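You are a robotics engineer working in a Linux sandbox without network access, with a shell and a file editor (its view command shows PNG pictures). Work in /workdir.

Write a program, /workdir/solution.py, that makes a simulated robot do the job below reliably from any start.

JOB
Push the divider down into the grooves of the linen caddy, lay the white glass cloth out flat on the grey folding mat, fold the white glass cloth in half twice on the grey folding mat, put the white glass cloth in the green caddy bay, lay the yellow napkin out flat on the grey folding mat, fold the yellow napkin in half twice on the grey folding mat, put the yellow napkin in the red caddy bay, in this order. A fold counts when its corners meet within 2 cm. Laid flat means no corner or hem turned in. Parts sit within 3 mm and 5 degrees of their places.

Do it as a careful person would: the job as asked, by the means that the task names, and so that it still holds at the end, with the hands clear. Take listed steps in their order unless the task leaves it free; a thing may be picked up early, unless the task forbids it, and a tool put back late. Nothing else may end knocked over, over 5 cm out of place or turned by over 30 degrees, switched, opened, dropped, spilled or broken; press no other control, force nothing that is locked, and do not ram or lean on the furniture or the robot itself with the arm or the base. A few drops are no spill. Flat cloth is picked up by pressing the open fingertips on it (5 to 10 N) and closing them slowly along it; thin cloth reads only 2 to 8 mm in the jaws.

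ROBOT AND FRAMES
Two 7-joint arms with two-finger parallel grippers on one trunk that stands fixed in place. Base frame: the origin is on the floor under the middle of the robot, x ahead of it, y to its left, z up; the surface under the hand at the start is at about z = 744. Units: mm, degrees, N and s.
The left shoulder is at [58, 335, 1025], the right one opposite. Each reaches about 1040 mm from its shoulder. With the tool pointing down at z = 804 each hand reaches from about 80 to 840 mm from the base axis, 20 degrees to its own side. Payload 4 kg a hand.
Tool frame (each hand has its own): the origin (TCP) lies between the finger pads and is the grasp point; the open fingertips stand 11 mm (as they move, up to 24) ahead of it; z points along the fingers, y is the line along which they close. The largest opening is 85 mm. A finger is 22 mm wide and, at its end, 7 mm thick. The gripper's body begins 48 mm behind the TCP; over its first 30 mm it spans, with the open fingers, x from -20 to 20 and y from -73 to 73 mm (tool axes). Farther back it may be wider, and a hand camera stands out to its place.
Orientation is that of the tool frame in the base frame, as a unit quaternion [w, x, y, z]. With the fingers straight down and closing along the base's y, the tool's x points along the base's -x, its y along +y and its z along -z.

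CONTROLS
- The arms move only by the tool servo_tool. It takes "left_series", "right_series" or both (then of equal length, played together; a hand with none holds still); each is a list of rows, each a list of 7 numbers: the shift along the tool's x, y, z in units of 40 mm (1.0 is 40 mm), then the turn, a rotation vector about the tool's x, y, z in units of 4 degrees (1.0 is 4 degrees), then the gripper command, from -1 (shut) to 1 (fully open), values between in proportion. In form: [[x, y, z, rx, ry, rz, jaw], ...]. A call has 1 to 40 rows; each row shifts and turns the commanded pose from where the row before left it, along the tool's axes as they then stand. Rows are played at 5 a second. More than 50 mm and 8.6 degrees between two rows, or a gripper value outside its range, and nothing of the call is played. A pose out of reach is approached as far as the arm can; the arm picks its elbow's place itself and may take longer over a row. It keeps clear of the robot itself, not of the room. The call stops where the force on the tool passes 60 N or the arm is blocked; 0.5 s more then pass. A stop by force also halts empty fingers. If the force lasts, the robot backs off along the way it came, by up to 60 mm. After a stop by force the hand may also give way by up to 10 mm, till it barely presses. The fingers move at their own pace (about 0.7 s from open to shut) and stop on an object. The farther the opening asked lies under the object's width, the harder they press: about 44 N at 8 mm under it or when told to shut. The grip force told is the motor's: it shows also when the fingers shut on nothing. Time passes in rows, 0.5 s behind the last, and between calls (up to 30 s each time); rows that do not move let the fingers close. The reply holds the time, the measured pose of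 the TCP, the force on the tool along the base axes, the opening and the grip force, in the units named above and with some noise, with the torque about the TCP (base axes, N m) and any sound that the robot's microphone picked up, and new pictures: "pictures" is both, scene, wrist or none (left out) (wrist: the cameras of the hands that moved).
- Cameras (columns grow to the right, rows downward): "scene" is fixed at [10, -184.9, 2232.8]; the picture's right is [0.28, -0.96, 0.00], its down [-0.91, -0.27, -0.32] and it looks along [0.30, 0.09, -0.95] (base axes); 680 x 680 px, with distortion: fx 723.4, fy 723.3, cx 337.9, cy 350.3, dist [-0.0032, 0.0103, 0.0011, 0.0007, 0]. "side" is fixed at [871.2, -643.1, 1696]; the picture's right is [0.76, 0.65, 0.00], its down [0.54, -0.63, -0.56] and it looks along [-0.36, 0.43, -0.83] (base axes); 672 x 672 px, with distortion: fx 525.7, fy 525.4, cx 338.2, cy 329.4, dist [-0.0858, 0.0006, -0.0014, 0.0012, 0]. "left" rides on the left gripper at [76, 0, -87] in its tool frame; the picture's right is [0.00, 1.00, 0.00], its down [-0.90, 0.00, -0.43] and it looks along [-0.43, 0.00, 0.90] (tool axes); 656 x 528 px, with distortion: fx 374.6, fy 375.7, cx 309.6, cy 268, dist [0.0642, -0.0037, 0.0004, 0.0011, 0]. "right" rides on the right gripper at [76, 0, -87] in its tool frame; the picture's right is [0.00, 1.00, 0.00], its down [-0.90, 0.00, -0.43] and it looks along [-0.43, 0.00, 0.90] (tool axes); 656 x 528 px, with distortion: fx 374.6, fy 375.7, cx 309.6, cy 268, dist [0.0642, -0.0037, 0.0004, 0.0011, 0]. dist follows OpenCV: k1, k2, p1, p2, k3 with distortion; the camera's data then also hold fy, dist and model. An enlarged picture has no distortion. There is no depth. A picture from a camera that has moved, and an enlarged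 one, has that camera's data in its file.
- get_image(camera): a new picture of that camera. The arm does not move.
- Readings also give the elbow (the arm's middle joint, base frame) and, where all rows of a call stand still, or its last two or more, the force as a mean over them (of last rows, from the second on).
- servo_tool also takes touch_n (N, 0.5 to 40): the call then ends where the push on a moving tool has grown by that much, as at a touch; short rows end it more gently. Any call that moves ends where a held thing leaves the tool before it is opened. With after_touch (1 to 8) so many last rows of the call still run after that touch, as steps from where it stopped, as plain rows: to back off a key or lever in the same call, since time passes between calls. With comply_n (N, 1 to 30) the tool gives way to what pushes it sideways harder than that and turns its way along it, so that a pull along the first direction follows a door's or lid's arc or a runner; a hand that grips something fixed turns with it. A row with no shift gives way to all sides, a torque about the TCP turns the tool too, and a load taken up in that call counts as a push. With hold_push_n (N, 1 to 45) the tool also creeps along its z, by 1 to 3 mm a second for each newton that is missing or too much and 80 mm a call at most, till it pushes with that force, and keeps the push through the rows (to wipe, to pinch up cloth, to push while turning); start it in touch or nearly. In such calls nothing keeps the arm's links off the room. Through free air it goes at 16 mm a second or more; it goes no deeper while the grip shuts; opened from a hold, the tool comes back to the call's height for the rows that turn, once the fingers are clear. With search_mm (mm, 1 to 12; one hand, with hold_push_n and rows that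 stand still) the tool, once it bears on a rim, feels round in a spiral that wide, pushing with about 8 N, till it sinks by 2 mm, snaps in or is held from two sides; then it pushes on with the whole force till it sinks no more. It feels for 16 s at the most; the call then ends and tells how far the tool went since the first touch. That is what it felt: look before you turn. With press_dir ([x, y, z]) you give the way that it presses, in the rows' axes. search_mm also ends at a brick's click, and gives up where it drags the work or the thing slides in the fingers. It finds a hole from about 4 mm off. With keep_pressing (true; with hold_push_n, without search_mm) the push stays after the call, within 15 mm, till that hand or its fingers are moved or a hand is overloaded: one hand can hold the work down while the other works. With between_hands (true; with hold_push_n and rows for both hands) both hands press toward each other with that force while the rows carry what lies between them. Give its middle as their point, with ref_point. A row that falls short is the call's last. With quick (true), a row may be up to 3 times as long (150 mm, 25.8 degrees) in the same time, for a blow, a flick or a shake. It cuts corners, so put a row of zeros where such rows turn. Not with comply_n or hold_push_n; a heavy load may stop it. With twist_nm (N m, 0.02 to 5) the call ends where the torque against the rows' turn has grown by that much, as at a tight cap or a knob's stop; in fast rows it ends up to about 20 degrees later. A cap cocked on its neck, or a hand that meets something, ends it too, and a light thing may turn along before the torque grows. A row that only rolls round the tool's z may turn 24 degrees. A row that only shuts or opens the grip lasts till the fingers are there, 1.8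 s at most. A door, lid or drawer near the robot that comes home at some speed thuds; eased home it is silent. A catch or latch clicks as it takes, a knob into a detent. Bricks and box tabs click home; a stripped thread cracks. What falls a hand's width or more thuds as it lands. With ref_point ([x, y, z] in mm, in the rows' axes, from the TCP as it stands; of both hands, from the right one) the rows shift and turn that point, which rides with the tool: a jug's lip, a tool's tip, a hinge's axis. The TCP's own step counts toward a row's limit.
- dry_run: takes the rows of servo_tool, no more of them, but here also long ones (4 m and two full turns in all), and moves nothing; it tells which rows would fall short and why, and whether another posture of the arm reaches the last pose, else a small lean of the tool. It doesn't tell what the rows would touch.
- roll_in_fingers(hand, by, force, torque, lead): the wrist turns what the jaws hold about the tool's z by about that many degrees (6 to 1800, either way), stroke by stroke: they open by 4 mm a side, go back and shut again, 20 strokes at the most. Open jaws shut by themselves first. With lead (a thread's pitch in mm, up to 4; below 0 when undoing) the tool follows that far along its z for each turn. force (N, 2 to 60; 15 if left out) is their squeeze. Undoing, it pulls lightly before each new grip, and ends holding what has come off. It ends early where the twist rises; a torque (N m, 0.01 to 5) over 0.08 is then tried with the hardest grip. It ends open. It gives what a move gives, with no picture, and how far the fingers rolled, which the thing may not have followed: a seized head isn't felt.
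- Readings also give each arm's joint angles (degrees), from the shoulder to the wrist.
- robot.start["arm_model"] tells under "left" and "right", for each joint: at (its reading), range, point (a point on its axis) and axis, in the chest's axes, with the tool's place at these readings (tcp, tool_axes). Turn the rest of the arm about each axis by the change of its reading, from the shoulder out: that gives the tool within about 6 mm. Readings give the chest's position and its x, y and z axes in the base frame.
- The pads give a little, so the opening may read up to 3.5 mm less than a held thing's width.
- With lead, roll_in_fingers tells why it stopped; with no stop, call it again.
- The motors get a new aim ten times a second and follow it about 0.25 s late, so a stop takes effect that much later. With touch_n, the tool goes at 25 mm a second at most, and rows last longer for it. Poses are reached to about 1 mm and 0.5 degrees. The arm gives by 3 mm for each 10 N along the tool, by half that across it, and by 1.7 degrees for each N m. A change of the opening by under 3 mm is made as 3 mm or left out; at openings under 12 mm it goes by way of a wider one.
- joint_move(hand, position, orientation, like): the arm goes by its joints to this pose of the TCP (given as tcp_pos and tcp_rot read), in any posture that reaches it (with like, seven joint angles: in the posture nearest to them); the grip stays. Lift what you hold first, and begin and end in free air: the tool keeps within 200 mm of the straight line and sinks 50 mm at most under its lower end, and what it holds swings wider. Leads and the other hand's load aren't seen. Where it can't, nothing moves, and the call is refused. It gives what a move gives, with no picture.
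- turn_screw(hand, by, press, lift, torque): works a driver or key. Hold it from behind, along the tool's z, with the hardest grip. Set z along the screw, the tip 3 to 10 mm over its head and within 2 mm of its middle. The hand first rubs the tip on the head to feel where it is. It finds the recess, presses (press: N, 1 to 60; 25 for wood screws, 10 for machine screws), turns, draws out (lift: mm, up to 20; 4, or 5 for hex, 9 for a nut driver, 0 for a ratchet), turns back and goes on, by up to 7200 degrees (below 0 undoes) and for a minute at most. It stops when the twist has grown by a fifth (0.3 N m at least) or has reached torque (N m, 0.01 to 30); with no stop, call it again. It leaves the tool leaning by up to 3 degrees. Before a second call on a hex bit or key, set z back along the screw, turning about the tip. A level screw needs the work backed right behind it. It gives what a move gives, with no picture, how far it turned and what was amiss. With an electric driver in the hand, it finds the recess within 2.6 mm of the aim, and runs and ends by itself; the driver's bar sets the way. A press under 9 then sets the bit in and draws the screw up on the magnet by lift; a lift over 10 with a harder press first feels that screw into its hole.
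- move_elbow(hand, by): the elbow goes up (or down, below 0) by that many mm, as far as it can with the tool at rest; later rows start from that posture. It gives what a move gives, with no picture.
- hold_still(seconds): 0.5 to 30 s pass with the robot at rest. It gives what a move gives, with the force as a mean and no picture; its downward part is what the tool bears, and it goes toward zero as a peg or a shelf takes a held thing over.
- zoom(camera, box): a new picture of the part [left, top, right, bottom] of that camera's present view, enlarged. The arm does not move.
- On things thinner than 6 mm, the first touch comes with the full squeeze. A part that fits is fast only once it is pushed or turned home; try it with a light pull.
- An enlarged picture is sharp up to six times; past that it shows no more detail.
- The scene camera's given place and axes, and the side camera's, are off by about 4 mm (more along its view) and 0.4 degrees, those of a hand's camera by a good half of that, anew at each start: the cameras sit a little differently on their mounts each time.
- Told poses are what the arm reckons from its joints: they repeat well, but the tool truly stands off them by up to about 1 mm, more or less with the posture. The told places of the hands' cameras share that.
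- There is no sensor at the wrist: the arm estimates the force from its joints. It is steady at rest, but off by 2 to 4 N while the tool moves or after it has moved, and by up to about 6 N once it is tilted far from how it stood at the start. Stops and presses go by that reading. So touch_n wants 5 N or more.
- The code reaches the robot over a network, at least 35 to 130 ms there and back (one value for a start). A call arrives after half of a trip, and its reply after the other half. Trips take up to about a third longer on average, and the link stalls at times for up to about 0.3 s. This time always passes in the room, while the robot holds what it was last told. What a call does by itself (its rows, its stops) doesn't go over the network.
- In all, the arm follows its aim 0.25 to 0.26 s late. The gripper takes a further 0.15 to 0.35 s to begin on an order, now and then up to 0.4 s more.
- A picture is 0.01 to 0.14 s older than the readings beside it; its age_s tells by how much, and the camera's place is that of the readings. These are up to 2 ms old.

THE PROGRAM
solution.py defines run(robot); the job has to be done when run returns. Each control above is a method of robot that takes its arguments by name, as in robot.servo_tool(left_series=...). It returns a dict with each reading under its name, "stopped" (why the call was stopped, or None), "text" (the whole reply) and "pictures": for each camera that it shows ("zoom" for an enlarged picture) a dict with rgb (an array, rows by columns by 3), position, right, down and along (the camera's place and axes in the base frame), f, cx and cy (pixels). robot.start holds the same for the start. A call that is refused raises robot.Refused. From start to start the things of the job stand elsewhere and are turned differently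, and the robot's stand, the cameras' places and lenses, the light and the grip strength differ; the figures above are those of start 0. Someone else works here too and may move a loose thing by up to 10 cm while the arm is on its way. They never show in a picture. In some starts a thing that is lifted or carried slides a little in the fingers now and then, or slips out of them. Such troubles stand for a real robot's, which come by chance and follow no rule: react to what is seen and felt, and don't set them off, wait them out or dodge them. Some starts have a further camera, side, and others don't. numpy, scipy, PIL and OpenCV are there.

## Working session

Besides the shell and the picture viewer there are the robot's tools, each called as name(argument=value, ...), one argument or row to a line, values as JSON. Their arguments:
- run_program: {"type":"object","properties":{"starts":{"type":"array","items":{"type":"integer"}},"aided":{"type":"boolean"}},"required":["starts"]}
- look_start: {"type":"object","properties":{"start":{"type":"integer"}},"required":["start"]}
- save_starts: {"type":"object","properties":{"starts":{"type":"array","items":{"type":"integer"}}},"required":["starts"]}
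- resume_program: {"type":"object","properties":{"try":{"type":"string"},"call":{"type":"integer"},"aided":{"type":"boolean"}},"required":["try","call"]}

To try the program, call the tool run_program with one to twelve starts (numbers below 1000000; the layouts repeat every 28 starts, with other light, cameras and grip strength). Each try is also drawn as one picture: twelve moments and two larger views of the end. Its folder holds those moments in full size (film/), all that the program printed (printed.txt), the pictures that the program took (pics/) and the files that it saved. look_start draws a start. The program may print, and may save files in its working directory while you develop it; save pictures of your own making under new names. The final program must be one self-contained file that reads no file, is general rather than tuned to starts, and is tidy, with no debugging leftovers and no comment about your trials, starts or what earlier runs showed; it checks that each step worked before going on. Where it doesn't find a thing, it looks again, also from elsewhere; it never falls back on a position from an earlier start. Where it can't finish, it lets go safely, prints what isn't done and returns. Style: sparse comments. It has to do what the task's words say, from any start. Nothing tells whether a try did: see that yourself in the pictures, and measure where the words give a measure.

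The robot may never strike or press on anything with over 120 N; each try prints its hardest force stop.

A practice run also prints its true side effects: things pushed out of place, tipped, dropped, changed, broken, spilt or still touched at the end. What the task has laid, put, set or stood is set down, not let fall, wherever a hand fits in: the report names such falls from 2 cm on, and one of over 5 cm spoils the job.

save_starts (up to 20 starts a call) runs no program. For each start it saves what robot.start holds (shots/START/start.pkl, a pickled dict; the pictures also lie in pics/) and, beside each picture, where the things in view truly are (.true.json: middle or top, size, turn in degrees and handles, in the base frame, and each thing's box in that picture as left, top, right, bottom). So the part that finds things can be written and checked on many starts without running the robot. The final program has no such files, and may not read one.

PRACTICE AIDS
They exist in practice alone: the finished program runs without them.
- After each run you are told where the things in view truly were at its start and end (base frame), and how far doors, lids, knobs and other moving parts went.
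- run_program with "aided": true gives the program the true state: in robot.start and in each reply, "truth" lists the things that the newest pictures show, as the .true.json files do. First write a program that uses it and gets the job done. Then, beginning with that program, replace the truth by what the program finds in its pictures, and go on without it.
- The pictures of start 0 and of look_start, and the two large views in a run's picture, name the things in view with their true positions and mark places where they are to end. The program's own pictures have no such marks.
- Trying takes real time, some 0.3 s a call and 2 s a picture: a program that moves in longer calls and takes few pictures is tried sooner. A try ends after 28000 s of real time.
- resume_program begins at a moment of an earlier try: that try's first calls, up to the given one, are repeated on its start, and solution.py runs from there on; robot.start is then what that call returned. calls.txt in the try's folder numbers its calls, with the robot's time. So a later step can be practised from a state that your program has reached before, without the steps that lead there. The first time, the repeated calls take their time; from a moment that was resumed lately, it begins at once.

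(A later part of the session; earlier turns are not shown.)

```bash
cd /workdir; ls; ls src dev | head -120; cat src/motion.py
```

```text
__pycache__
dev
pics
runs
shots
solution.py
src
start0
dev:
b17.py
b21.py
b26.py
b27.py
b29.py
b31.py
base0.py
c1.py
dbg.py
e1.py
e10.py
e11.py
e12.py
e13.py
e14.py
e15.py
e16.py
e17.py
e18.py
e19.py
e2.py
e20.py
e21.py
e22.py
e23.py
e24.py
e25.py
e26.py
e27.py
e28.py
e29.py
e3.py
e30.py
e31.py
e32.py
e33.py
e34.py
e35.py
e36.py
e37.py
e38.py
e4.py
e5.py
e6.py
e7.py
e8.py
e9.py
k1.py
lg.sh
mk.sh
mont.py
motion.py
np.py
pics.py
pm.py
queue.txt
reach.py
shape.py
t1.py
t2.py
t3.py
t4.py
t5.py
t6.py
t7.py
t8.py
truth.py
view.py

src:
cloth.py
divider.py
motion.py
room.py
sight.py
import itertools
import math

import cv2
import numpy as np
from scipy import interpolate, ndimage, optimize
from scipy.spatial.transform import Rotation

HANDS = ("left", "right")
SIDE = {"left": 1.0, "right": -1.0}
X, Y, UP = np.eye(3)
TIP = 24.0
SHUT, OPEN = 0.0, 85.0
CAMERA = np.array([76.0, 0.0, -87.0])

TABLE, MAT_TOP, CADDY_FLOOR, CADDY_RIM = 740.0, 744.0, 747.0, 782.0
MAT_SIZE, CADDY_HALF = np.array([350, 430]), np.array([203, 118])
BAY_OFFSET, FLOOR_GAP, FLOOR_HALF = 100.0, 13.1, 101.1
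DIVIDER_FOOT, DIVIDER_HALF, DIVIDER_HEIGHT = 746.0, 108.5, 70.0
DIVIDER_OUTLINE = np.array([[-108.5, 0, 0], [108.5, 0, 0], [108.5, 0, 42], [41, 0, 70], [-41, 0, 70], [-108.5, 0, 42]])
RIM_SAMPLES = np.array([12, 5, 6, 6, 6, 5])


class Trouble(Exception):
    pass


def norm(v):
    return float(np.linalg.norm(v))


def unit(v):
    return np.asarray(v, float) / max(norm(v), 1e-9)


def at(p, z):
    return np.array([p[0], p[1], z], float)


def flat(v):
    return at(v, 0.0)


def left_of(v):
    return np.cross(UP, v)


def heading(v):
    return math.degrees(math.atan2(v[1], v[0]))


def toward(degrees):
    return np.array([math.cos(math.radians(degrees)), math.sin(math.radians(degrees)), 0.0])


def outward(v):
    """The sense of a line that points ahead or to the left."""
    return v if v @ toward(50) > 0 else -v


def turned(axis, degrees):
    return Rotation.from_rotvec(unit(axis) * math.radians(degrees)).as_matrix()


def upright(yaw):
    """Fingers down; at yaw 180 they close along y with the camera on the far side."""
    return turned(UP, yaw) @ np.diag([-1.0, 1.0, -1.0])


def leaned(frame, way, degrees):
    """The frame with its wrist tipped toward a level direction."""
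    return turned(np.cross(UP, way), degrees) @ frame


def split(frame, h):
    """Lean (a rotation vector) and yaw, in the span that this arm's last joint covers."""
    back = -frame[:, 2]
    lean = unit(np.cross(UP, back)) * math.acos(np.clip(back[2], -1, 1))
    level = Rotation.from_rotvec(-lean).as_matrix() @ frame
    seam = SIDE[h] * 40
    return lean, (heading(-level[:, 0]) - seam) % 360 + seam


def blend(a, b, t, h):
    (lean_a, yaw_a), (lean_b, yaw_b) = split(a, h), split(b, h)
    lean = Rotation.from_rotvec(lean_a + (lean_b - lean_a) * t).as_matrix()
    return lean @ upright(yaw_a + (yaw_b - yaw_a) * t)


def angle_between(a, b):
    return math.degrees(Rotation.from_matrix(a.T @ b).magnitude())


def closing_along(way, near_yaw=180.0):
    return upright((heading(way) - near_yaw) % 180 - 90 + near_yaw)


def tips_ahead(opening):
    return TIP - 13 * (opening / OPEN) ** 2.5


class Arms:
    def __init__(self, robot):
        self.robot = robot
        self.now = dict(robot.start)
        self.opening = {h: 85.0 for h in HANDS}
        chest = np.array(robot.start["chest position"], float)
        self.shoulder, self.span, self.hand_length = {}, {}, {}
        for h in HANDS:
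            model = robot.start["arm_model"][h]
            points = np.array(model["point"], float)
            self.shoulder[h] = chest + points[1]
            self.span[h] = norm(points[3] - points[1]) + norm(points[5] - points[3])
            self.hand_length[h] = norm(model["tcp"] - points[5])

    def call(self, control, **arguments):
        reply = getattr(self.robot, control)(**arguments)
        self.now.update(reply)
        return reply

    def place(self, h):
        return np.array(self.now[h + "_tcp_pos"], float)

    def frame(self, h):
        w, x, y, z = self.now[h + "_tcp_rot"]
        return Rotation.from_quat([x, y, z, w]).as_matrix()

    def tip(self, h):
        return self.place(h) + TIP * self.frame(h)[:, 2]

    def width(self, h):
        return self.now[h + "_width"]

    def force(self, h):
        return np.array(self.now[h + "_ft_force"], float)

    def spare_reach(self, h, place, frame):
        wrist = place - self.hand_length[h] * frame[:, 2]
        return self.span[h] - 12 - norm(wrist - self.shoulder[h])

    def rows(self, h, poses):
        p, f = self.place(h), self.frame(h)
        rows = []
        for q, g, opening in poses:
            turn = Rotation.from_matrix(f.T @ g).as_rotvec(degrees=True)
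            rows.append([*map(float, f.T @ (q - p) / 40), *map(float, turn / 4), opening / 42.5 - 1])
            p, f = q, g
        return rows

    def follow(self, paths, step=40.0, turn=7.0, **options):
        """Plays lists of (place, frame, opening), equally long for both hands, cut into rows."""
        last = {h: (self.place(h), self.frame(h)) for h in paths}
        poses = {h: [] for h in paths}
        for i in range(len(next(iter(paths.values())))):
            count = 1
            for h, path in paths.items():
                (p, f), (q, g, _) = last[h], path[i]
                swing = sum(angle_between(blend(f, g, t, h), blend(f, g, t + 0.5, h)) for t in (0, 0.5))
                count = max(count, math.ceil(norm(q - p) / step), math.ceil(swing / turn))
            for h, path in paths.items():
                (p, f), (q, g, opening) = last[h], path[i]
                poses[h] += [(p + (q - p) * k / count, blend(f, g, k / count, h), opening)
                             for k in range(1, count + 1)]
                last[h] = q, g
        total = len(next(iter(poses.values())))
        for i in range(0, total, 40):
            series = {h + "_series": self.rows(h, poses[h][i:i + 40]) for h in poses}
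            reply = self.call("servo_tool", **series, **options)
            for h in poses:
                self.opening[h] = poses[h][i:i + 40][-1][2]
            if reply["stopped"]:
                break
        return reply

    def pose(self, h, place=None, frame=None, opening=None):
        return (self.place(h) if place is None else np.asarray(place, float),
                self.frame(h) if frame is None else frame,
                self.opening[h] if opening is None else float(opening))

    def move(self, goals, **options):
        return self.follow({h: [self.pose(h, *goal)] for h, goal in goals.items()}, **options)

    def shift(self, hands, by, **options):
        return self.move({h: (self.place(h) + by,) for h in hands}, **options)

    def grip(self, hands, opening):
        return self.move({h: (None, None, opening) for h in hands})

    def travel(self, goals, height=870.0, **options):
        """Up, across and down, to (place, frame, opening) of each hand."""
        paths = {}
        for h, goal in goals.items():
            q, g, opening = self.pose(h, *goal)
            p = self.place(h)
            paths[h] = [self.pose(h, at(p, max(p[2], height))),
                        (at(q, max(q[2], height)), g, opening), (q, g, opening)]
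        return self.follow(paths, **options)

    def press(self, hands, push, rows=4):
        return self.follow({h: [self.pose(h)] * rows for h in hands}, hold_push_n=push)

    def drag(self, h, point, by, push=8.0, step=4.0, frame=None):
        """Presses the shut fingertips on a point and draws them along."""
        frame = self.reaching(h, point, closing_along(by) if frame is None else frame)
        self.travel({h: (point + UP * 30 - TIP * frame[:, 2], frame, SHUT)}, 830)
        self.shift([h], -UP * 27)
        self.press([h], push, 5)
        self.shift([h], by, step=step, hold_push_n=push)
        self.shift([h], UP * 35)

    def pinch(self, spots, opening, push=8.0):
        """Presses the open fingertips on cloth and shuts them slowly; a spot is (start, end, frame) of their middle."""
        def pose(h, width, lift=0.0):
            start, end, frame = spots[h]
            return start + (end - start) * (1 - width / opening) + lift - tips_ahead(width) * frame[:, 2], frame, width

        middle = np.mean([spot[0] for spot in spots.values()], 0)
        self.travel({h: pose(h, opening, UP * 28 + unit(flat(spots[h][0] - middle)) * 15) for h in spots}, 830)
        self.follow({h: [pose(h, opening, UP * 22), pose(h, opening, UP * 3)] for h in spots})
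        log('  err', [I(self.place(h) - pose(h, opening, UP * 3)[0]) for h in spots])
        self.press(spots, push)
        sunk = {h: self.place(h) - pose(h, opening)[0] for h in spots}
        self.follow({h: [pose(h, w, sunk[h]) for w in np.linspace(opening, 13, 6)[1:]] for h in spots}, hold_push_n=push)
        self.grip(spots, SHUT)
        log('  pinch', [(self.width(h), self.now[h + '_finger_force'], round(self.tip(h)[2])) for h in spots])

    def reaching(self, h, tip, frame):
        """The frame, leaned toward the shoulder as far as it takes to reach the point."""
        for lean in range(0, 40, 2):
            leaning = leaned(frame, unit(flat(self.shoulder[h] - tip)), lean)
            if self.spare_reach(h, tip - TIP * leaning[:, 2], leaning) > 3:
                break
        return leaning

    def unwind(self):
        for h in HANDS:
            x, y, z, w = Rotation.from_matrix(upright(180)).as_quat()
            self.call("joint_move", hand=h, position=[430.0, SIDE[h] * 330, 1020.0],
                      orientation=[float(v) for v in (w, x, y, z)], like=[-25, 15, -30, 95, 8, 72, -10])


class Pair:
    """Both hands with cloth between them, moved as one."""

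    def __init__(self, arms):
        self.arms = arms
        left, right = (flat(arms.tip(h)) for h in HANDS)
        self.middle, self.line, self.gap = (left + right) / 2, unit(left - right), norm(left - right)
        self.frames = {h: arms.frame(h) for h in HANDS}

    def poses(self, middle, line, lean=0.0, opening=SHUT):
        """The wrists lean toward the robot as asked, and toward a shoulder as far as its reach takes."""
        turn = turned(UP, heading(line) - heading(self.line))
        tips = {h: middle + SIDE[h] * line * self.gap / 2 for h in HANDS}
        frames = {h: leaned(turn @ self.frames[h], left_of(line), lean) for h in HANDS}
        for _ in range(40):
            spare, short = min((self.arms.spare_reach(h, tips[h] - TIP * frames[h][:, 2], frames[h]), h) for h in HANDS)
            if spare > 3:
                break
            frames = {h: leaned(frames[h], unit(flat(self.arms.shoulder[short] - tips[short])), 1) for h in HANDS}
        return {h: (tips[h] - TIP * frames[h][:, 2], frames[h], opening) for h in HANDS}

    def follow(self, stations, **options):
        poses = [self.poses(*station) for station in stations]
        reply = self.arms.follow({h: [pose[h] for pose in poses] for h in HANDS}, **options)
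        return not reply["stopped"] and self.holds()

    def holds(self):
        return min(self.arms.width(h) for h in HANDS) > 0.8
```

```bash
cd /workdir; cat src/cloth.py
```

```text
class Cloth:
    """Lays one cloth out on the mat, folds it twice and puts it in its bay."""

    def __init__(self, room, colour, depth, breadth, bay):
        self.room, self.arms, self.eyes, self.mat = room, room.arms, room.eyes, room.mat
        self.colour, self.depth, self.breadth, self.bay = colour, depth, breadth, bay
        self.near = self.mat + at((60, 385), 0)
        self.outline = None

    def see(self, height, z):
        """Looks at the cloth from above, and again until the picture holds all of it."""
        for attempt in range(4):
            h = "left" if self.near[1] > self.mat[1] + 200 else "right"
            self.room.park("right" if h == "left" else "left")
            view = self.eyes.overview(h, self.near, height + 40 * attempt)
            patch = Patch([view], grid(self.near, (400, 400), z, 1.5))
            outline = Outline(patch, self.colour, patch.points[..., 0] > self.room.edge)
            note(self, 'see', view, outline)
            if outline.area < self.depth * self.breadth / 12:
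                self.near = self.mat + Y * (0, 385, -200, 0)[attempt]
                continue
            self.near, self.outline = outline.middle(), outline
            if outline.whole:
                break
        if self.outline is None:
            raise Trouble(f"the {self.colour} cloth can't be found")
        return self.outline

    def corners(self):
        return self.outline.corners(self.outline.axis(X))

    def corner_spots(self):
        """For each hand, where it pinches its near corner and the way to the other one."""
        corners, spots = self.corners(), {}
        for h, (own, other, far) in zip(HANDS, ((0, 1, 3), (1, 0, 2))):
            across, along = (unit(corners[i] - corners[own]) for i in (other, far))
            spots[h] = at(corners[own] + along * 14 + across * 27, 742), across
        return spots

    def awkward(self, spots, by, margin):
        """How far the shifted spots lie out of reach, off the table or on the mat's step."""
        total = 0.0
        for h, (spot, _) in spots.items():
            p = spot + by
            total += max(0, max(self.room.edge + 22, 290) + margin - p[0])
            total += max(0, margin - self.arms.spare_reach(h, p + UP * TIP, upright(180)))
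            total += max(0, self.mat[1] + MAT_SIZE[1] / 2 + 33 + margin - p[1])
        return total

    def bring_within_reach(self):
        for _ in range(3):
            self.see(560, TABLE + 2)
            spots = self.corner_spots()
            if self.awkward(spots, 0 * X, 0) < 3:
                return
            shifts = grid(-X * 70, (200, 120), 0, 8).reshape(-1, 3)
            by = min(shifts, key=lambda by: norm(by) + 20 * self.awkward(spots, by, 14))
            (left, across), (right, _) = spots.values()
            log('drag by', I(by))
            self.arms.drag("left", at(left * 0.4 + right * 0.6 + left_of(across) * 45, TABLE + 1), by, 8, 10,
                           closing_along(across))
            self.near = self.near + by
        self.see(560, TABLE + 2)

    def lay(self):
        self.bring_within_reach()
        for _ in range(4):
            self.hang_and_drape()
            self.see(480, MAT_TOP + 1)
            if self.lies_flat():
                return
        raise Trouble(f"the {self.colour} cloth won't lie flat")

    def lies_flat(self):
        corners = self.corners()
        sides = np.linalg.norm(corners - np.roll(corners, -1, 0), axis=1)
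        log('flat?', I(sides), round(self.outline.area / self.depth / self.breadth, 3), I(corners - self.mat))
        return (np.all(abs(self.outline.points - self.mat)[:, :2] < MAT_SIZE / 2 + 3)
                and np.all(sides > np.tile((self.breadth, self.depth), 2) - 16)
                and self.outline.area > 0.95 * self.depth * self.breadth)

    def hang_and_drape(self):
        """Lifts the cloth by its near corners and draws it down onto the mat from the far side."""
        arms, depth = self.arms, self.depth
        arms.pinch({h: (p, p + across * 22, closing_along(across)) for h, (p, across) in self.corner_spots().items()}, 44)
        pair = Pair(arms)
        if not pair.follow([(at(pair.middle + X * 8, 783), pair.line)], step=15):
            pair.follow([(at(pair.middle, 750), pair.line)])
            arms.grip(HANDS, 40)
            arms.shift(HANDS, UP * 40)
            return
        pair.gap = self.breadth - 84
        goal = flat(self.mat - Y * 10)
        far, near, top = goal + X * 160, goal - X * (depth / 2 - 10), 750 + depth
        way = far - pair.middle
        pair.follow([(at(pair.middle + X * 70 + way * 0.1, 935), pair.line, 10),
                     (at(pair.middle + X * 70 + way * 0.35, top), pair.line, 20), (at(far, top), Y, 20)], step=30)
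        log('  hang', grips(arms))
        pair.follow([(at(far, top - 40), Y, 20), (at(far - X * 70, top - 80), Y, 15), (at(near + X * 30, 770), Y, 5),
                     (at(near, 748), Y)], step=20)
        arms.press(HANDS, 8)
        arms.follow({h: [arms.pose(h, arms.place(h) + SIDE[h] * Y * w / 2, None, w) for w in (14, 22, 30, 38, 46, 52, 52)]
                     for h in HANDS}, hold_push_n=8)
        arms.shift(HANDS, UP * 35)
        self.near = self.mat

    def fold(self):
        self.fold_across()
        self.see(420, MAT_TOP + 2)
        self.fold_along()
        self.see(330, MAT_TOP + 7)

    def fold_across(self):
        """Lifts the cloth by the middles of its sides and lays the hanging halves down together."""
        arms, half = self.arms, self.depth / 2
        near_left, near_right, far_right, far_left = self.corners()
        line = unit(far_left - far_right)
        left = at(far_left + unit(near_left - far_left) * (half - 3) - line * 19, 742)
        right = at(far_right + unit(near_right - far_right) * half + line * 19, 742)
        yaw = heading(left - right)
        arms.pinch({"left": (left, left, upright(yaw + 180)), "right": (right, right, upright(yaw))}, 46)
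        pair, line, way = Pair(arms), toward(104), toward(14)
        stretch = np.clip((norm(flat(self.mat - arms.shoulder["left"])) - 580) / 100, 0, 1)
        self.near = self.mat + at((-28, -3), 0) + at((-30, 20), 0) * stretch
        spine, hang = self.near + way * (half / 2 + 5), 722 + half
        pair.follow([(at(pair.middle, hang + 25), pair.line)], step=20)
        pair.follow([(at(spine - way * (half + 45), hang + 30), line)], step=20, turn=4)
        log('  hang', grips(arms))
        pair.follow([(at(spine - way * (half - 15), hang - 20), line), (at(spine - way * 45, 773), line),
                     (at(spine - way * 15, 755), line)], step=15)
        arms.move({h: (arms.place(h) + way * 15, None, 32) for h in HANDS}, step=5)
        arms.shift(HANDS, way * 30, step=10)
        arms.shift(HANDS, UP * 50)

    def fold_along(self):
        """Bares the lower layer at the open edge, lifts the strip there and at its spine and lays it down doubled."""
        arms, half = self.arms, self.breadth / 2
        line = self.outline.axis(toward(14))
        arms.drag("right", at(self.outline.edge(self.near, line, 25) - line * 65, 747), line * 8)
        self.see(420, MAT_TOP + 2)
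        line = self.outline.axis(line)
        way = -left_of(line)
        middle = at(self.near + way * 0.7, 746)
        spine = at(self.outline.edge(middle, line, 25) - line * 12, 748)
        hem = at(self.outline.edge(middle, -line, 12) - line * 1.5, 746)
        note(self, 'spots', spine, hem)
        arms.pinch({"left": (spine, spine, leaned(upright(heading(line) + 180), line, 4)),
                    "right": (hem, hem, upright(heading(line)))}, 46)
        pair = Pair(arms)

        def station(along, z):
            return at(pair.middle + way * along, 745 + z), pair.line

        pair.follow([station(0, half + 17), station(-45 - half, half + 17)], step=18)
        log('  hang', grips(arms))
        pair.follow([station(-20 - half, half - 15), station(25 - half, half - 22), station(25, 28), station(50, 10)], step=14)
        arms.grip(HANDS, 26)
        arms.move({h: (arms.place(h) + line * SIDE[h] * 28 + UP * 10,) for h in HANDS}, step=10)
        arms.shift(HANDS, UP * 50)
        self.near, self.way = pair.middle + way * (50 - half / 2), way

    def put_away(self):
        """Takes the packet by its last fold and draws it over the caddy's wall into the bay."""
        arms, outline = self.arms, self.outline
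        caddy = self.room.find_caddy()
        way = outline.axis(self.way)
        front = outline.points[(outline.points - self.near) @ way > self.breadth / 8] @ left_of(way)
        middle = self.near + left_of(way) * ((front.min() + front.max()) / 2 - self.near @ left_of(way))
        edge = at(outline.edge(middle, way, 11), 746)
        arms.pinch({"right": (edge - way * 10 + UP * 3.5, edge - way * 10, leaned(closing_along(way), way, 12))}, 34, 6)
        note(self, 'gripped')
        bay, into = flat(caddy.bay(self.bay)), -caddy.line
        if abs(into[1]) < 0.6:
            into = outward(caddy.to_green) * -1

        def over(p, way, z):
            return at(p, z + TIP), closing_along(way), SHUT

        start, gate = flat(arms.tip("right")), bay - into * 150
        length = norm(gate - start)
        curve = interpolate.CubicHermiteSpline((0, 1), (start, gate), (way * length, into * length))
        arms.follow({"right": [over(curve(s), unit(curve(s, 1)) + way * (1 - s) + into * s, 755 + 52 * s)
                               for s in np.linspace(0.1, 1, 10)]}, step=15)
        note(self, 'gate')
        end = self.breadth / 4 - 20
        arms.follow({"right": [over(bay - into * 30, into, 807), over(bay + into * (end - 15), into, 790),
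                               over(bay + into * end, into, 762)]}, step=15)
        log('  down', grips(arms))
        arms.move({"right": (arms.place("right") + into * 4 + UP * 2, None, 26)}, step=3)
        arms.shift(["right"], UP * 60)
        self.near, self.way = bay, into
        self.see(330, CADDY_FLOOR + 7)
```

```bash
cd /workdir; cat src/sight.py src/room.py
```

```text
class View:
    """One wrist picture with its camera model and its colours relative to the mat's grey."""

    def __init__(self, picture, mount, grey):
        axes = np.array([picture["right"], picture["down"], picture["along"]], float)
        self.picture = picture
        self.eye = np.array(picture["position"], float) + mount[:3] @ axes
        self.axes = Rotation.from_rotvec(mount[3:], degrees=True).as_matrix() @ axes
        self.f = np.array([picture["f"], picture.get("fy", picture["f"])], float)
        self.centre = np.array([picture["cx"], picture["cy"]], float)
        self.dist = np.array(picture.get("dist", [0] * 5), float)
        self.grey = grey
        self.rgb = cv2.GaussianBlur(np.asarray(picture["rgb"], np.float32), (0, 0), 0.7) + 2

    def slopes(self, points):
        q = (np.asarray(points, float) - self.eye) @ self.axes.T
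        return np.clip(q[..., :2] / np.maximum(q[..., 2:], 1e-3), -1.5, 1.5)

    def pixels(self, points):
        x, y = np.moveaxis(self.slopes(points), -1, 0)
        k1, k2, p1, p2, k3 = self.dist
        r = x * x + y * y
        gain = 1 + r * (k1 + r * (k2 + r * k3))
        u = x * gain + 2 * p1 * x * y + p2 * (r + 2 * x * x)
        v = y * gain + 2 * p2 * x * y + p1 * (r + 2 * y * y)
        return np.stack([u, v], -1) * self.f + self.centre

    def shows(self, points):
        x, y = np.moveaxis(self.slopes(points), -1, 0)
        p = self.pixels(points)
        size = np.array(self.rgb.shape[1::-1])
        fingers = (y > 0.11) & (abs(x) > 0.28) | (y > 0.58)
        return np.all((p > 1) & (p < size - 2), -1) & ~fingers

    def colours(self, points):
        return self.sample(self.pixels(points))

    def sample(self, pixels):
        u, v = np.moveaxis(pixels.astype(np.float32), -1, 0)
        return cv2.remap(self.rgb, u, v, cv2.INTER_LINEAR, borderMode=cv2.BORDER_REPLICATE) / self.grey


class Patch:
    """What one or more views show at an array of points, sorted into materials."""

    def __init__(self, views, points):
        self.points = points
        self.rgb = np.ones(points.shape)
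        self.seen = np.zeros(points.shape[:2], bool)
        for view in views:
            fresh = view.shows(points) & ~self.seen
            self.rgb[fresh] = view.colours(points)[fresh]
            self.seen |= fresh
        self.logs = np.log(self.rgb)
        r, g, b = np.moveaxis(self.logs, -1, 0)
        red, blue, self.warmth = r - g, b - g, r - b
        self.pallor = self.warmth + 0.12 * g
        kinds = {
            "mat": (self.pallor < 0.15) & (g > -1.2),
            "white": (self.pallor >= 0.15) & (self.warmth < 0.37) & (red > -0.15) & (g > -0.3),
            "yellow": (blue < -0.72) & (red > 0) & (red < 0.45) & (g > -0.5),
            "green": red < -0.25,
            "red": (red > 0.8) & (blue > -0.45),
            "wood": (self.warmth > 0.37) & (blue > -0.7) & (red > 0) & (red < 0.5),
            "any": True,
        }
        self.mask = {kind: mask & self.seen for kind, mask in kinds.items()}

    def share(self, kind, size):
        """Mean over a box: 1 where the material shows, -1 where another does, 0 where nothing is seen."""
        step = norm(self.points[1, 0] - self.points[0, 0])
        return ndimage.uniform_filter(2.0 * self.mask[kind] - self.seen, np.round(np.divide(size, step)), mode="constant")

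    def blob(self, kind, among=True):
        mask = ndimage.binary_opening(self.mask[kind] & among, np.ones((3, 3)))
        labels, count = ndimage.label(mask)
        if not count:
            return mask
        return ndimage.binary_fill_holes(labels == 1 + np.argmax(np.bincount(labels.ravel())[1:]))


def grid(middle, half, z, step, way=X):
    """Points on a level; rows advance along way, columns to its left."""
    s, t = (np.arange(-h, h + step / 2, step) for h in half)
    return at(middle, z) + s[:, None, None] * way + t[None, :, None] * left_of(way)


def best_pose(views, around, half, z, step, angles, score):
    """The score, place and direction at which score(patch) peaks."""
    found = []
    for angle in angles:
        patch = Patch(views, grid(around, (half, half), z, step, toward(angle)))
        scores = score(patch)
        best = np.unravel_index(np.argmax(scores), scores.shape)
        found.append((scores[best], patch.points[best], toward(angle)))
    return max(found, key=lambda entry: entry[0])


def edge_points(view, middle, out, half, inner, outer, weights, reach=9.0):
    """Points where material inner gives way to outer, near a line that faces out."""
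    step = 0.25
    along = np.arange(-half, half + 1, 2.0)
    across = np.arange(-reach - 4, reach + 4, step)
    patch = Patch([view], middle + along[:, None, None] * left_of(out) + across[None, :, None] * out)
    slope = ndimage.gaussian_filter(patch.rgb @ weights, (1.5, 3), order=(0, 1))
    found = []
    for i in range(2, len(along) - 2, 3):
        j = 16 + int(np.argmax(slope[i, 16:-16]))
        if patch.mask[inner][i, j - 12] and (patch.mask[outer] & ~patch.mask[inner])[i, j + 12]:
            found.append(patch.points[i, j])
    return np.array(found).reshape(-1, 3)


def robust(residuals, start):
    return optimize.least_squares(residuals, start, loss="soft_l1", f_scale=0.4).x


class Eyes:
    def __init__(self, arms):
        self.arms = arms
        self.mount = {h: np.zeros(6) for h in HANDS}
        self.grey = {h: np.ones(3) for h in HANDS}

    def view(self, h, picture=None):
        return View(picture or self.arms.now["pictures"][h], self.mount[h], self.grey[h])

    def vantage(self, h, point, height, yaw=180.0, opening=OPEN):
        """A pose whose camera looks straight down on the point, or as near as the arm gets."""
        frame = leaned(upright(yaw), toward(yaw), 25)
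        place = at(point, MAT_TOP + height) - frame @ CAMERA
        back = unit(flat(self.arms.shoulder[h] - place))
        while self.arms.spare_reach(h, place, frame) < 10 and norm(flat(place - self.arms.shoulder[h])) > 200:
            place = place + back * 10
        return place, frame, opening

    def look(self, h, *how):
        self.arms.travel({h: self.vantage(h, *how)}, pictures="wrist")
        return self.view(h)

    def overview(self, h, point, height):
        """Looks with the point in the middle of the part of the picture that the fingers leave clear."""
        for back in range(0, 400, 10):
            frame = leaned(upright(180), -X, 10 + math.degrees(math.atan2(back, height)))
            place = at(point - X * back, MAT_TOP + height) - frame @ CAMERA
            if self.arms.spare_reach(h, place, frame) > 10:
                break
        self.arms.travel({h: (place, frame, OPEN)}, pictures="wrist")
        return self.view(h)

    def survey(self, middle=(560.0, 0.0)):
        self.arms.travel({h: self.vantage(h, at(middle, 0) + SIDE[h] * 330 * Y, 600) for h in HANDS},
                         pictures="wrist")
        return [self.view(h) for h in HANDS]

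    def balance(self):
        """Takes the bluest part of the table's middle, the mat, as each camera's grey."""
        for h in HANDS:
            self.grey[h] = np.ones(3)
            patch = Patch([self.view(h)], grid((580, -80), (190, 280), MAT_TOP, 4))
            warmth = ndimage.uniform_filter(patch.warmth, 5)[patch.seen]
            self.grey[h] = np.median(patch.rgb[patch.seen][warmth < np.percentile(warmth, 20)], 0)
        return [self.view(h) for h in HANDS]

    def find_mat(self, views):
        patch = Patch(views[::-1], grid((560, -60), (380, 560), MAT_TOP, 4))
        score = ndimage.uniform_filter(patch.mask["mat"] * 1.0 - patch.mask["wood"], MAT_SIZE // 4, mode="constant")
        best = np.unravel_index(np.argmax(score), score.shape)
        return patch.points[best] if score[best] > 0.5 else None

    def table_edge(self, views, mat):
        patch = Patch(views[::-1], grid(mat - X * 240 - Y * 60, (64, 120), TABLE, 2))
        wood = (patch.mask["wood"] & (patch.logs[..., 1] > -0.3)).sum(1) > patch.seen.sum(1) / 2
        return patch.points[len(wood) - 3 - np.argmin(wood[-4::-1]), 0, 0]

    def calibrate(self, mat, pictures):
        """Fits the right camera's mount and the mat's place to the mat's edges in several pictures."""
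        sides = [(sign * axis, MAT_SIZE[i] / 2, MAT_SIZE[1 - i] / 2) for i, axis in enumerate((X, Y)) for sign in (1, -1)]
        marks = []
        for picture in pictures:
            view = self.view("right", picture)
            for out, distance, half in sides:
                points = edge_points(view, mat + out * distance, out, half - 12, "mat", "wood", (1, 0, -1), 14)
                if len(points) > 20:
                    marks.append((picture, np.c_[view.slopes(points), np.ones(len(points))], out, distance))
        if len(marks) < 6:
            return None

        def residuals(p):
            parts = [p[3:6] / 4, p[6:] / (0.4, 0.4, 0.02)]
            for picture, slopes, out, distance in marks:
                view = View(picture, p[3:], None)
                rays = slopes @ view.axes
                points = view.eye + rays * (MAT_TOP - view.eye[2]) / rays[:, 2:]
                parts.append(((points - at(p, 0)) @ turned(UP, p[2]) @ out - distance) * (2 / len(rays)) ** 0.5)
            return np.concatenate(parts)

        fit = robust(residuals, np.r_[mat[:2], np.zeros(7)])
        self.mount["right"] = fit[3:]
        return at(fit, MAT_TOP)


class Outline:
    """The largest piece of one cloth's colour, as points on a level."""

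    def __init__(self, patch, kind, among=True):
        blob = patch.blob(kind, among)
        self.points = patch.points[blob]
        self.area = len(self.points) * norm(patch.points[1, 0] - patch.points[0, 0]) ** 2
        self.whole = blob.any() and ndimage.binary_erosion(patch.seen, iterations=2)[blob].mean() > 0.999

    def middle(self):
        return self.points.mean(0)

    def axis(self, near):
        """The direction of the sides that run most nearly along near."""
        angle = cv2.minAreaRect(self.points[:, :2].astype(np.float32))[2]
        return max((toward(angle + 90 * k) for k in range(4)), key=lambda way: way @ near)

    def corners(self, way):
        """Near left, near right, far right and far left, looking along way."""
        diagonals = [s * way + t * left_of(way) for s, t in ((-1, 1), (-1, -1), (1, -1), (1, 1))]
        return np.array([self.points[np.argsort(self.points @ d)[-3:]].mean(0) + d for d in diagonals])

    def edge(self, point, way, half):
        """Where a band through the point leaves the cloth."""
        offsets = self.points - point
        return point + way * np.percentile(offsets[abs(offsets @ left_of(way)) < half] @ way, 99.7)


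class Caddy:
    """Its middle, the line of its grooves and the way from its middle to the green bay."""

    def __init__(self, middle, to_green):
        self.middle = at(middle, CADDY_FLOOR)
        self.to_green = unit(flat(to_green))
        self.line = outward(left_of(self.to_green))

    def bay(self, colour):
        return self.middle + self.to_green * BAY_OFFSET * (1 if colour == "green" else -1)

    def off_walls(self, points):
        offsets = abs((points - self.middle) @ np.c_[self.to_green, self.line]) - CADDY_HALF + 4
        return abs(offsets.max(-1))

    @classmethod
    def spot(cls, views, around):
        def score(patch):
            green, red = (patch.share(colour, (174, 2 * FLOOR_HALF)) for colour in ("green", "red"))
            return np.roll(green, -20, 0) + np.roll(red, 20, 0)

        share, middle, to_green = best_pose(views, around, 380, CADDY_FLOOR, BAY_OFFSET / 20, range(0, 360, 4), score)
        return cls(middle, to_green) if share > 0.7 else None

    def refined(self, view):
        """Fits the pose to the borders of the two coloured floors."""
        fit = self
        for reach in (12.0, 3.0):
            marks = []
            for colour, sign, weights in (("green", 1, (1, -1, 0)), ("red", -1, (-0.3, 1, 0))):
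                inward = -sign * fit.to_green
                sides = [(fit.middle - inward * FLOOR_GAP, inward, 90, -FLOOR_GAP)]
                sides += [(fit.bay(colour) + s * fit.line * FLOOR_HALF, s * fit.line, 65, FLOOR_HALF) for s in (1, -1)]
                for middle, out, half, distance in sides:
                    marks.append((edge_points(view, middle, out, half, colour, "any", weights, reach), out, distance))
            if min(len(marks[i][0]) + len(marks[i + 3][0]) for i in range(3)) < 8:
                return None
            x, y, turn = robust(lambda p: np.concatenate(
                [(points - at(p, 0)) @ turned(UP, p[2]) @ out - distance for points, out, distance in marks]),
                np.r_[fit.middle[:2], 0])
            fit = Caddy((x, y), turned(UP, turn) @ fit.to_green)
        return fit


def board_poses(p):
    """Feet and axes (along, across, up) for rows of x, y, lowest z, yaw, pitch and roll."""
    axes = Rotation.from_euler("ZYX", p[:, 3:], degrees=True).as_matrix()
    corners = DIVIDER_OUTLINE @ axes.transpose(0, 2, 1)
    feet = p[:, :3] - axes[:, :, 2] * (DIVIDER_HEIGHT / 2, DIVIDER_HEIGHT / 2, 0)
    feet[:, 2] += 4 * abs(axes[:, 2, 1]) - corners[..., 2].min(1)
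    return feet, axes


def board_fit(view, feet, axes, gap):
    """For each pose, how well the divider's outline runs between dark brown and something else."""
    corners = feet[:, None] + DIVIDER_OUTLINE @ axes.transpose(0, 2, 1)
    start = view.pixels(corners)
    sides = np.roll(start, -1, 1) - start
    out = sides[..., ::-1] * (1, -1)
    out *= np.sign((out * start).sum((1, 2), keepdims=True)) / (np.linalg.norm(out, axis=-1, keepdims=True) + 1e-6)
    thickness = abs(((view.pixels(corners + 4 * axes[:, None, :, 1]) - start) * out).sum(-1, keepdims=True))
    side, t = np.divmod(np.cumsum(np.repeat(1 / RIM_SAMPLES, RIM_SAMPLES)) - 0.03, 1)
    side = side.astype(int)
    rim = (start + out * thickness)[:, side] + sides[:, side] * t[:, None]
    outer = np.log(view.sample(rim + out[:, side] * gap))
    inner = np.log(view.sample(rim - out[:, side] * np.minimum(gap, thickness[:, side] + 2)))
    r, g, b = np.moveaxis(inner, -1, 0)
    brown = np.minimum.reduce([r - g - 0.08, 0.85 - r + g, g - b - 0.02, 0.4 - g]).clip(0, 0.1) * 10
    return (brown * np.tanh(1.5 * np.linalg.norm(outer - inner, axis=-1))).mean(1)


def locate_divider(views, caddy, around, reach, standing, seed=0):
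    """Score, foot and axes of the divider, however it stands or lies."""
    def misfit(p, gap):
        feet, axes = board_poses(p.T)
        in_wall = np.all([caddy.off_walls(feet + axes[:, :, 0] * along) < 14 for along in (-45, 45)], 0)
        return 0.5 * in_wall - np.mean([board_fit(view, feet, axes, gap) for view in views], 0)

    def search(bounds, gap, size, rounds):
        return optimize.differential_evolution(misfit, bounds, (gap,), "rand1bin", rounds, size, tol=0, polish=False,
                                               recombination=0.9, mutation=(0.2, 0.6), seed=seed, vectorized=True,
                                               updating="deferred")

    def polish(p):
        slack = np.array([7, 7, 3, 4, 8, 10]) * (1, 1, p[4] != 0, 1, p[4] != 0, p[5] != 0)
        return search(np.c_[p - slack, p + slack], 1.5, 25, 80)

    place = [(c - reach, c + reach) for c in around[:2]]
    kinds = [[(745, 745), (0, 180), (0, 0), (0, 0)]]
    if not standing:
        kinds += [[(739, 749), (0, 180), (-22, 22), (0, 0)]]
        kinds += [[(739, 749), (yaw, yaw + 180), (-22, 22), (60, 120)] for yaw in (0, 180)]
    fit = min((polish(search(place + kind, 4, 70, 150).x) for kind in kinds), key=lambda fit: fit.fun)
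    feet, axes = board_poses(fit.x[None])
    return -fit.fun, feet[0], axes[0]


class Room:
    """The robot with what it knows of the mat and the caddy."""

    def __init__(self, robot):
        self.arms = Arms(robot)
        self.eyes = Eyes(self.arms)
        self.mat = self.caddy = self.edge = None

    def get_bearings(self):
        self.arms.unwind()
        for middle in ((560, 0), (480, -100), (620, 100)):
            self.eyes.survey(middle)
            views = self.eyes.balance()
            mat = self.eyes.find_mat(views)
            if mat is None:
                continue
            self.caddy = self.caddy or Caddy.spot(views[::-1], mat - 400 * Y)
            pictures = [self.eyes.look("right", mat + toward(yaw) * 50, 400, yaw).picture for yaw in (90, 180, 270)]
            self.mat = self.eyes.calibrate(mat, pictures)
            if self.mat is not None and self.caddy:
                self.edge = self.eyes.table_edge(views, self.mat)
                return
        raise Trouble("the mat or the caddy can't be found")

    def find_caddy(self, aside=0.0, opening=OPEN):
        """Measures the caddy anew with the right hand's camera."""
        for height in (330, 330, 520, 330):
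            point = self.caddy.middle - self.caddy.line * 70 + self.caddy.to_green * aside
            view = self.eyes.look("right", point, height, heading(self.caddy.line) + 180, opening)
            rough = Caddy.spot([view], self.caddy.middle)
            fit = rough and rough.refined(view)
            self.caddy = fit or rough or self.caddy
            if fit and height < 400:
                return fit
        raise Trouble("the caddy can't be found")

    def park(self, h):
        place = np.array([430, self.mat[1] + SIDE[h] * 400, 980])
        if norm(self.arms.place(h) - place) > 10:
            self.arms.travel({h: (place, upright(180), OPEN)})
```

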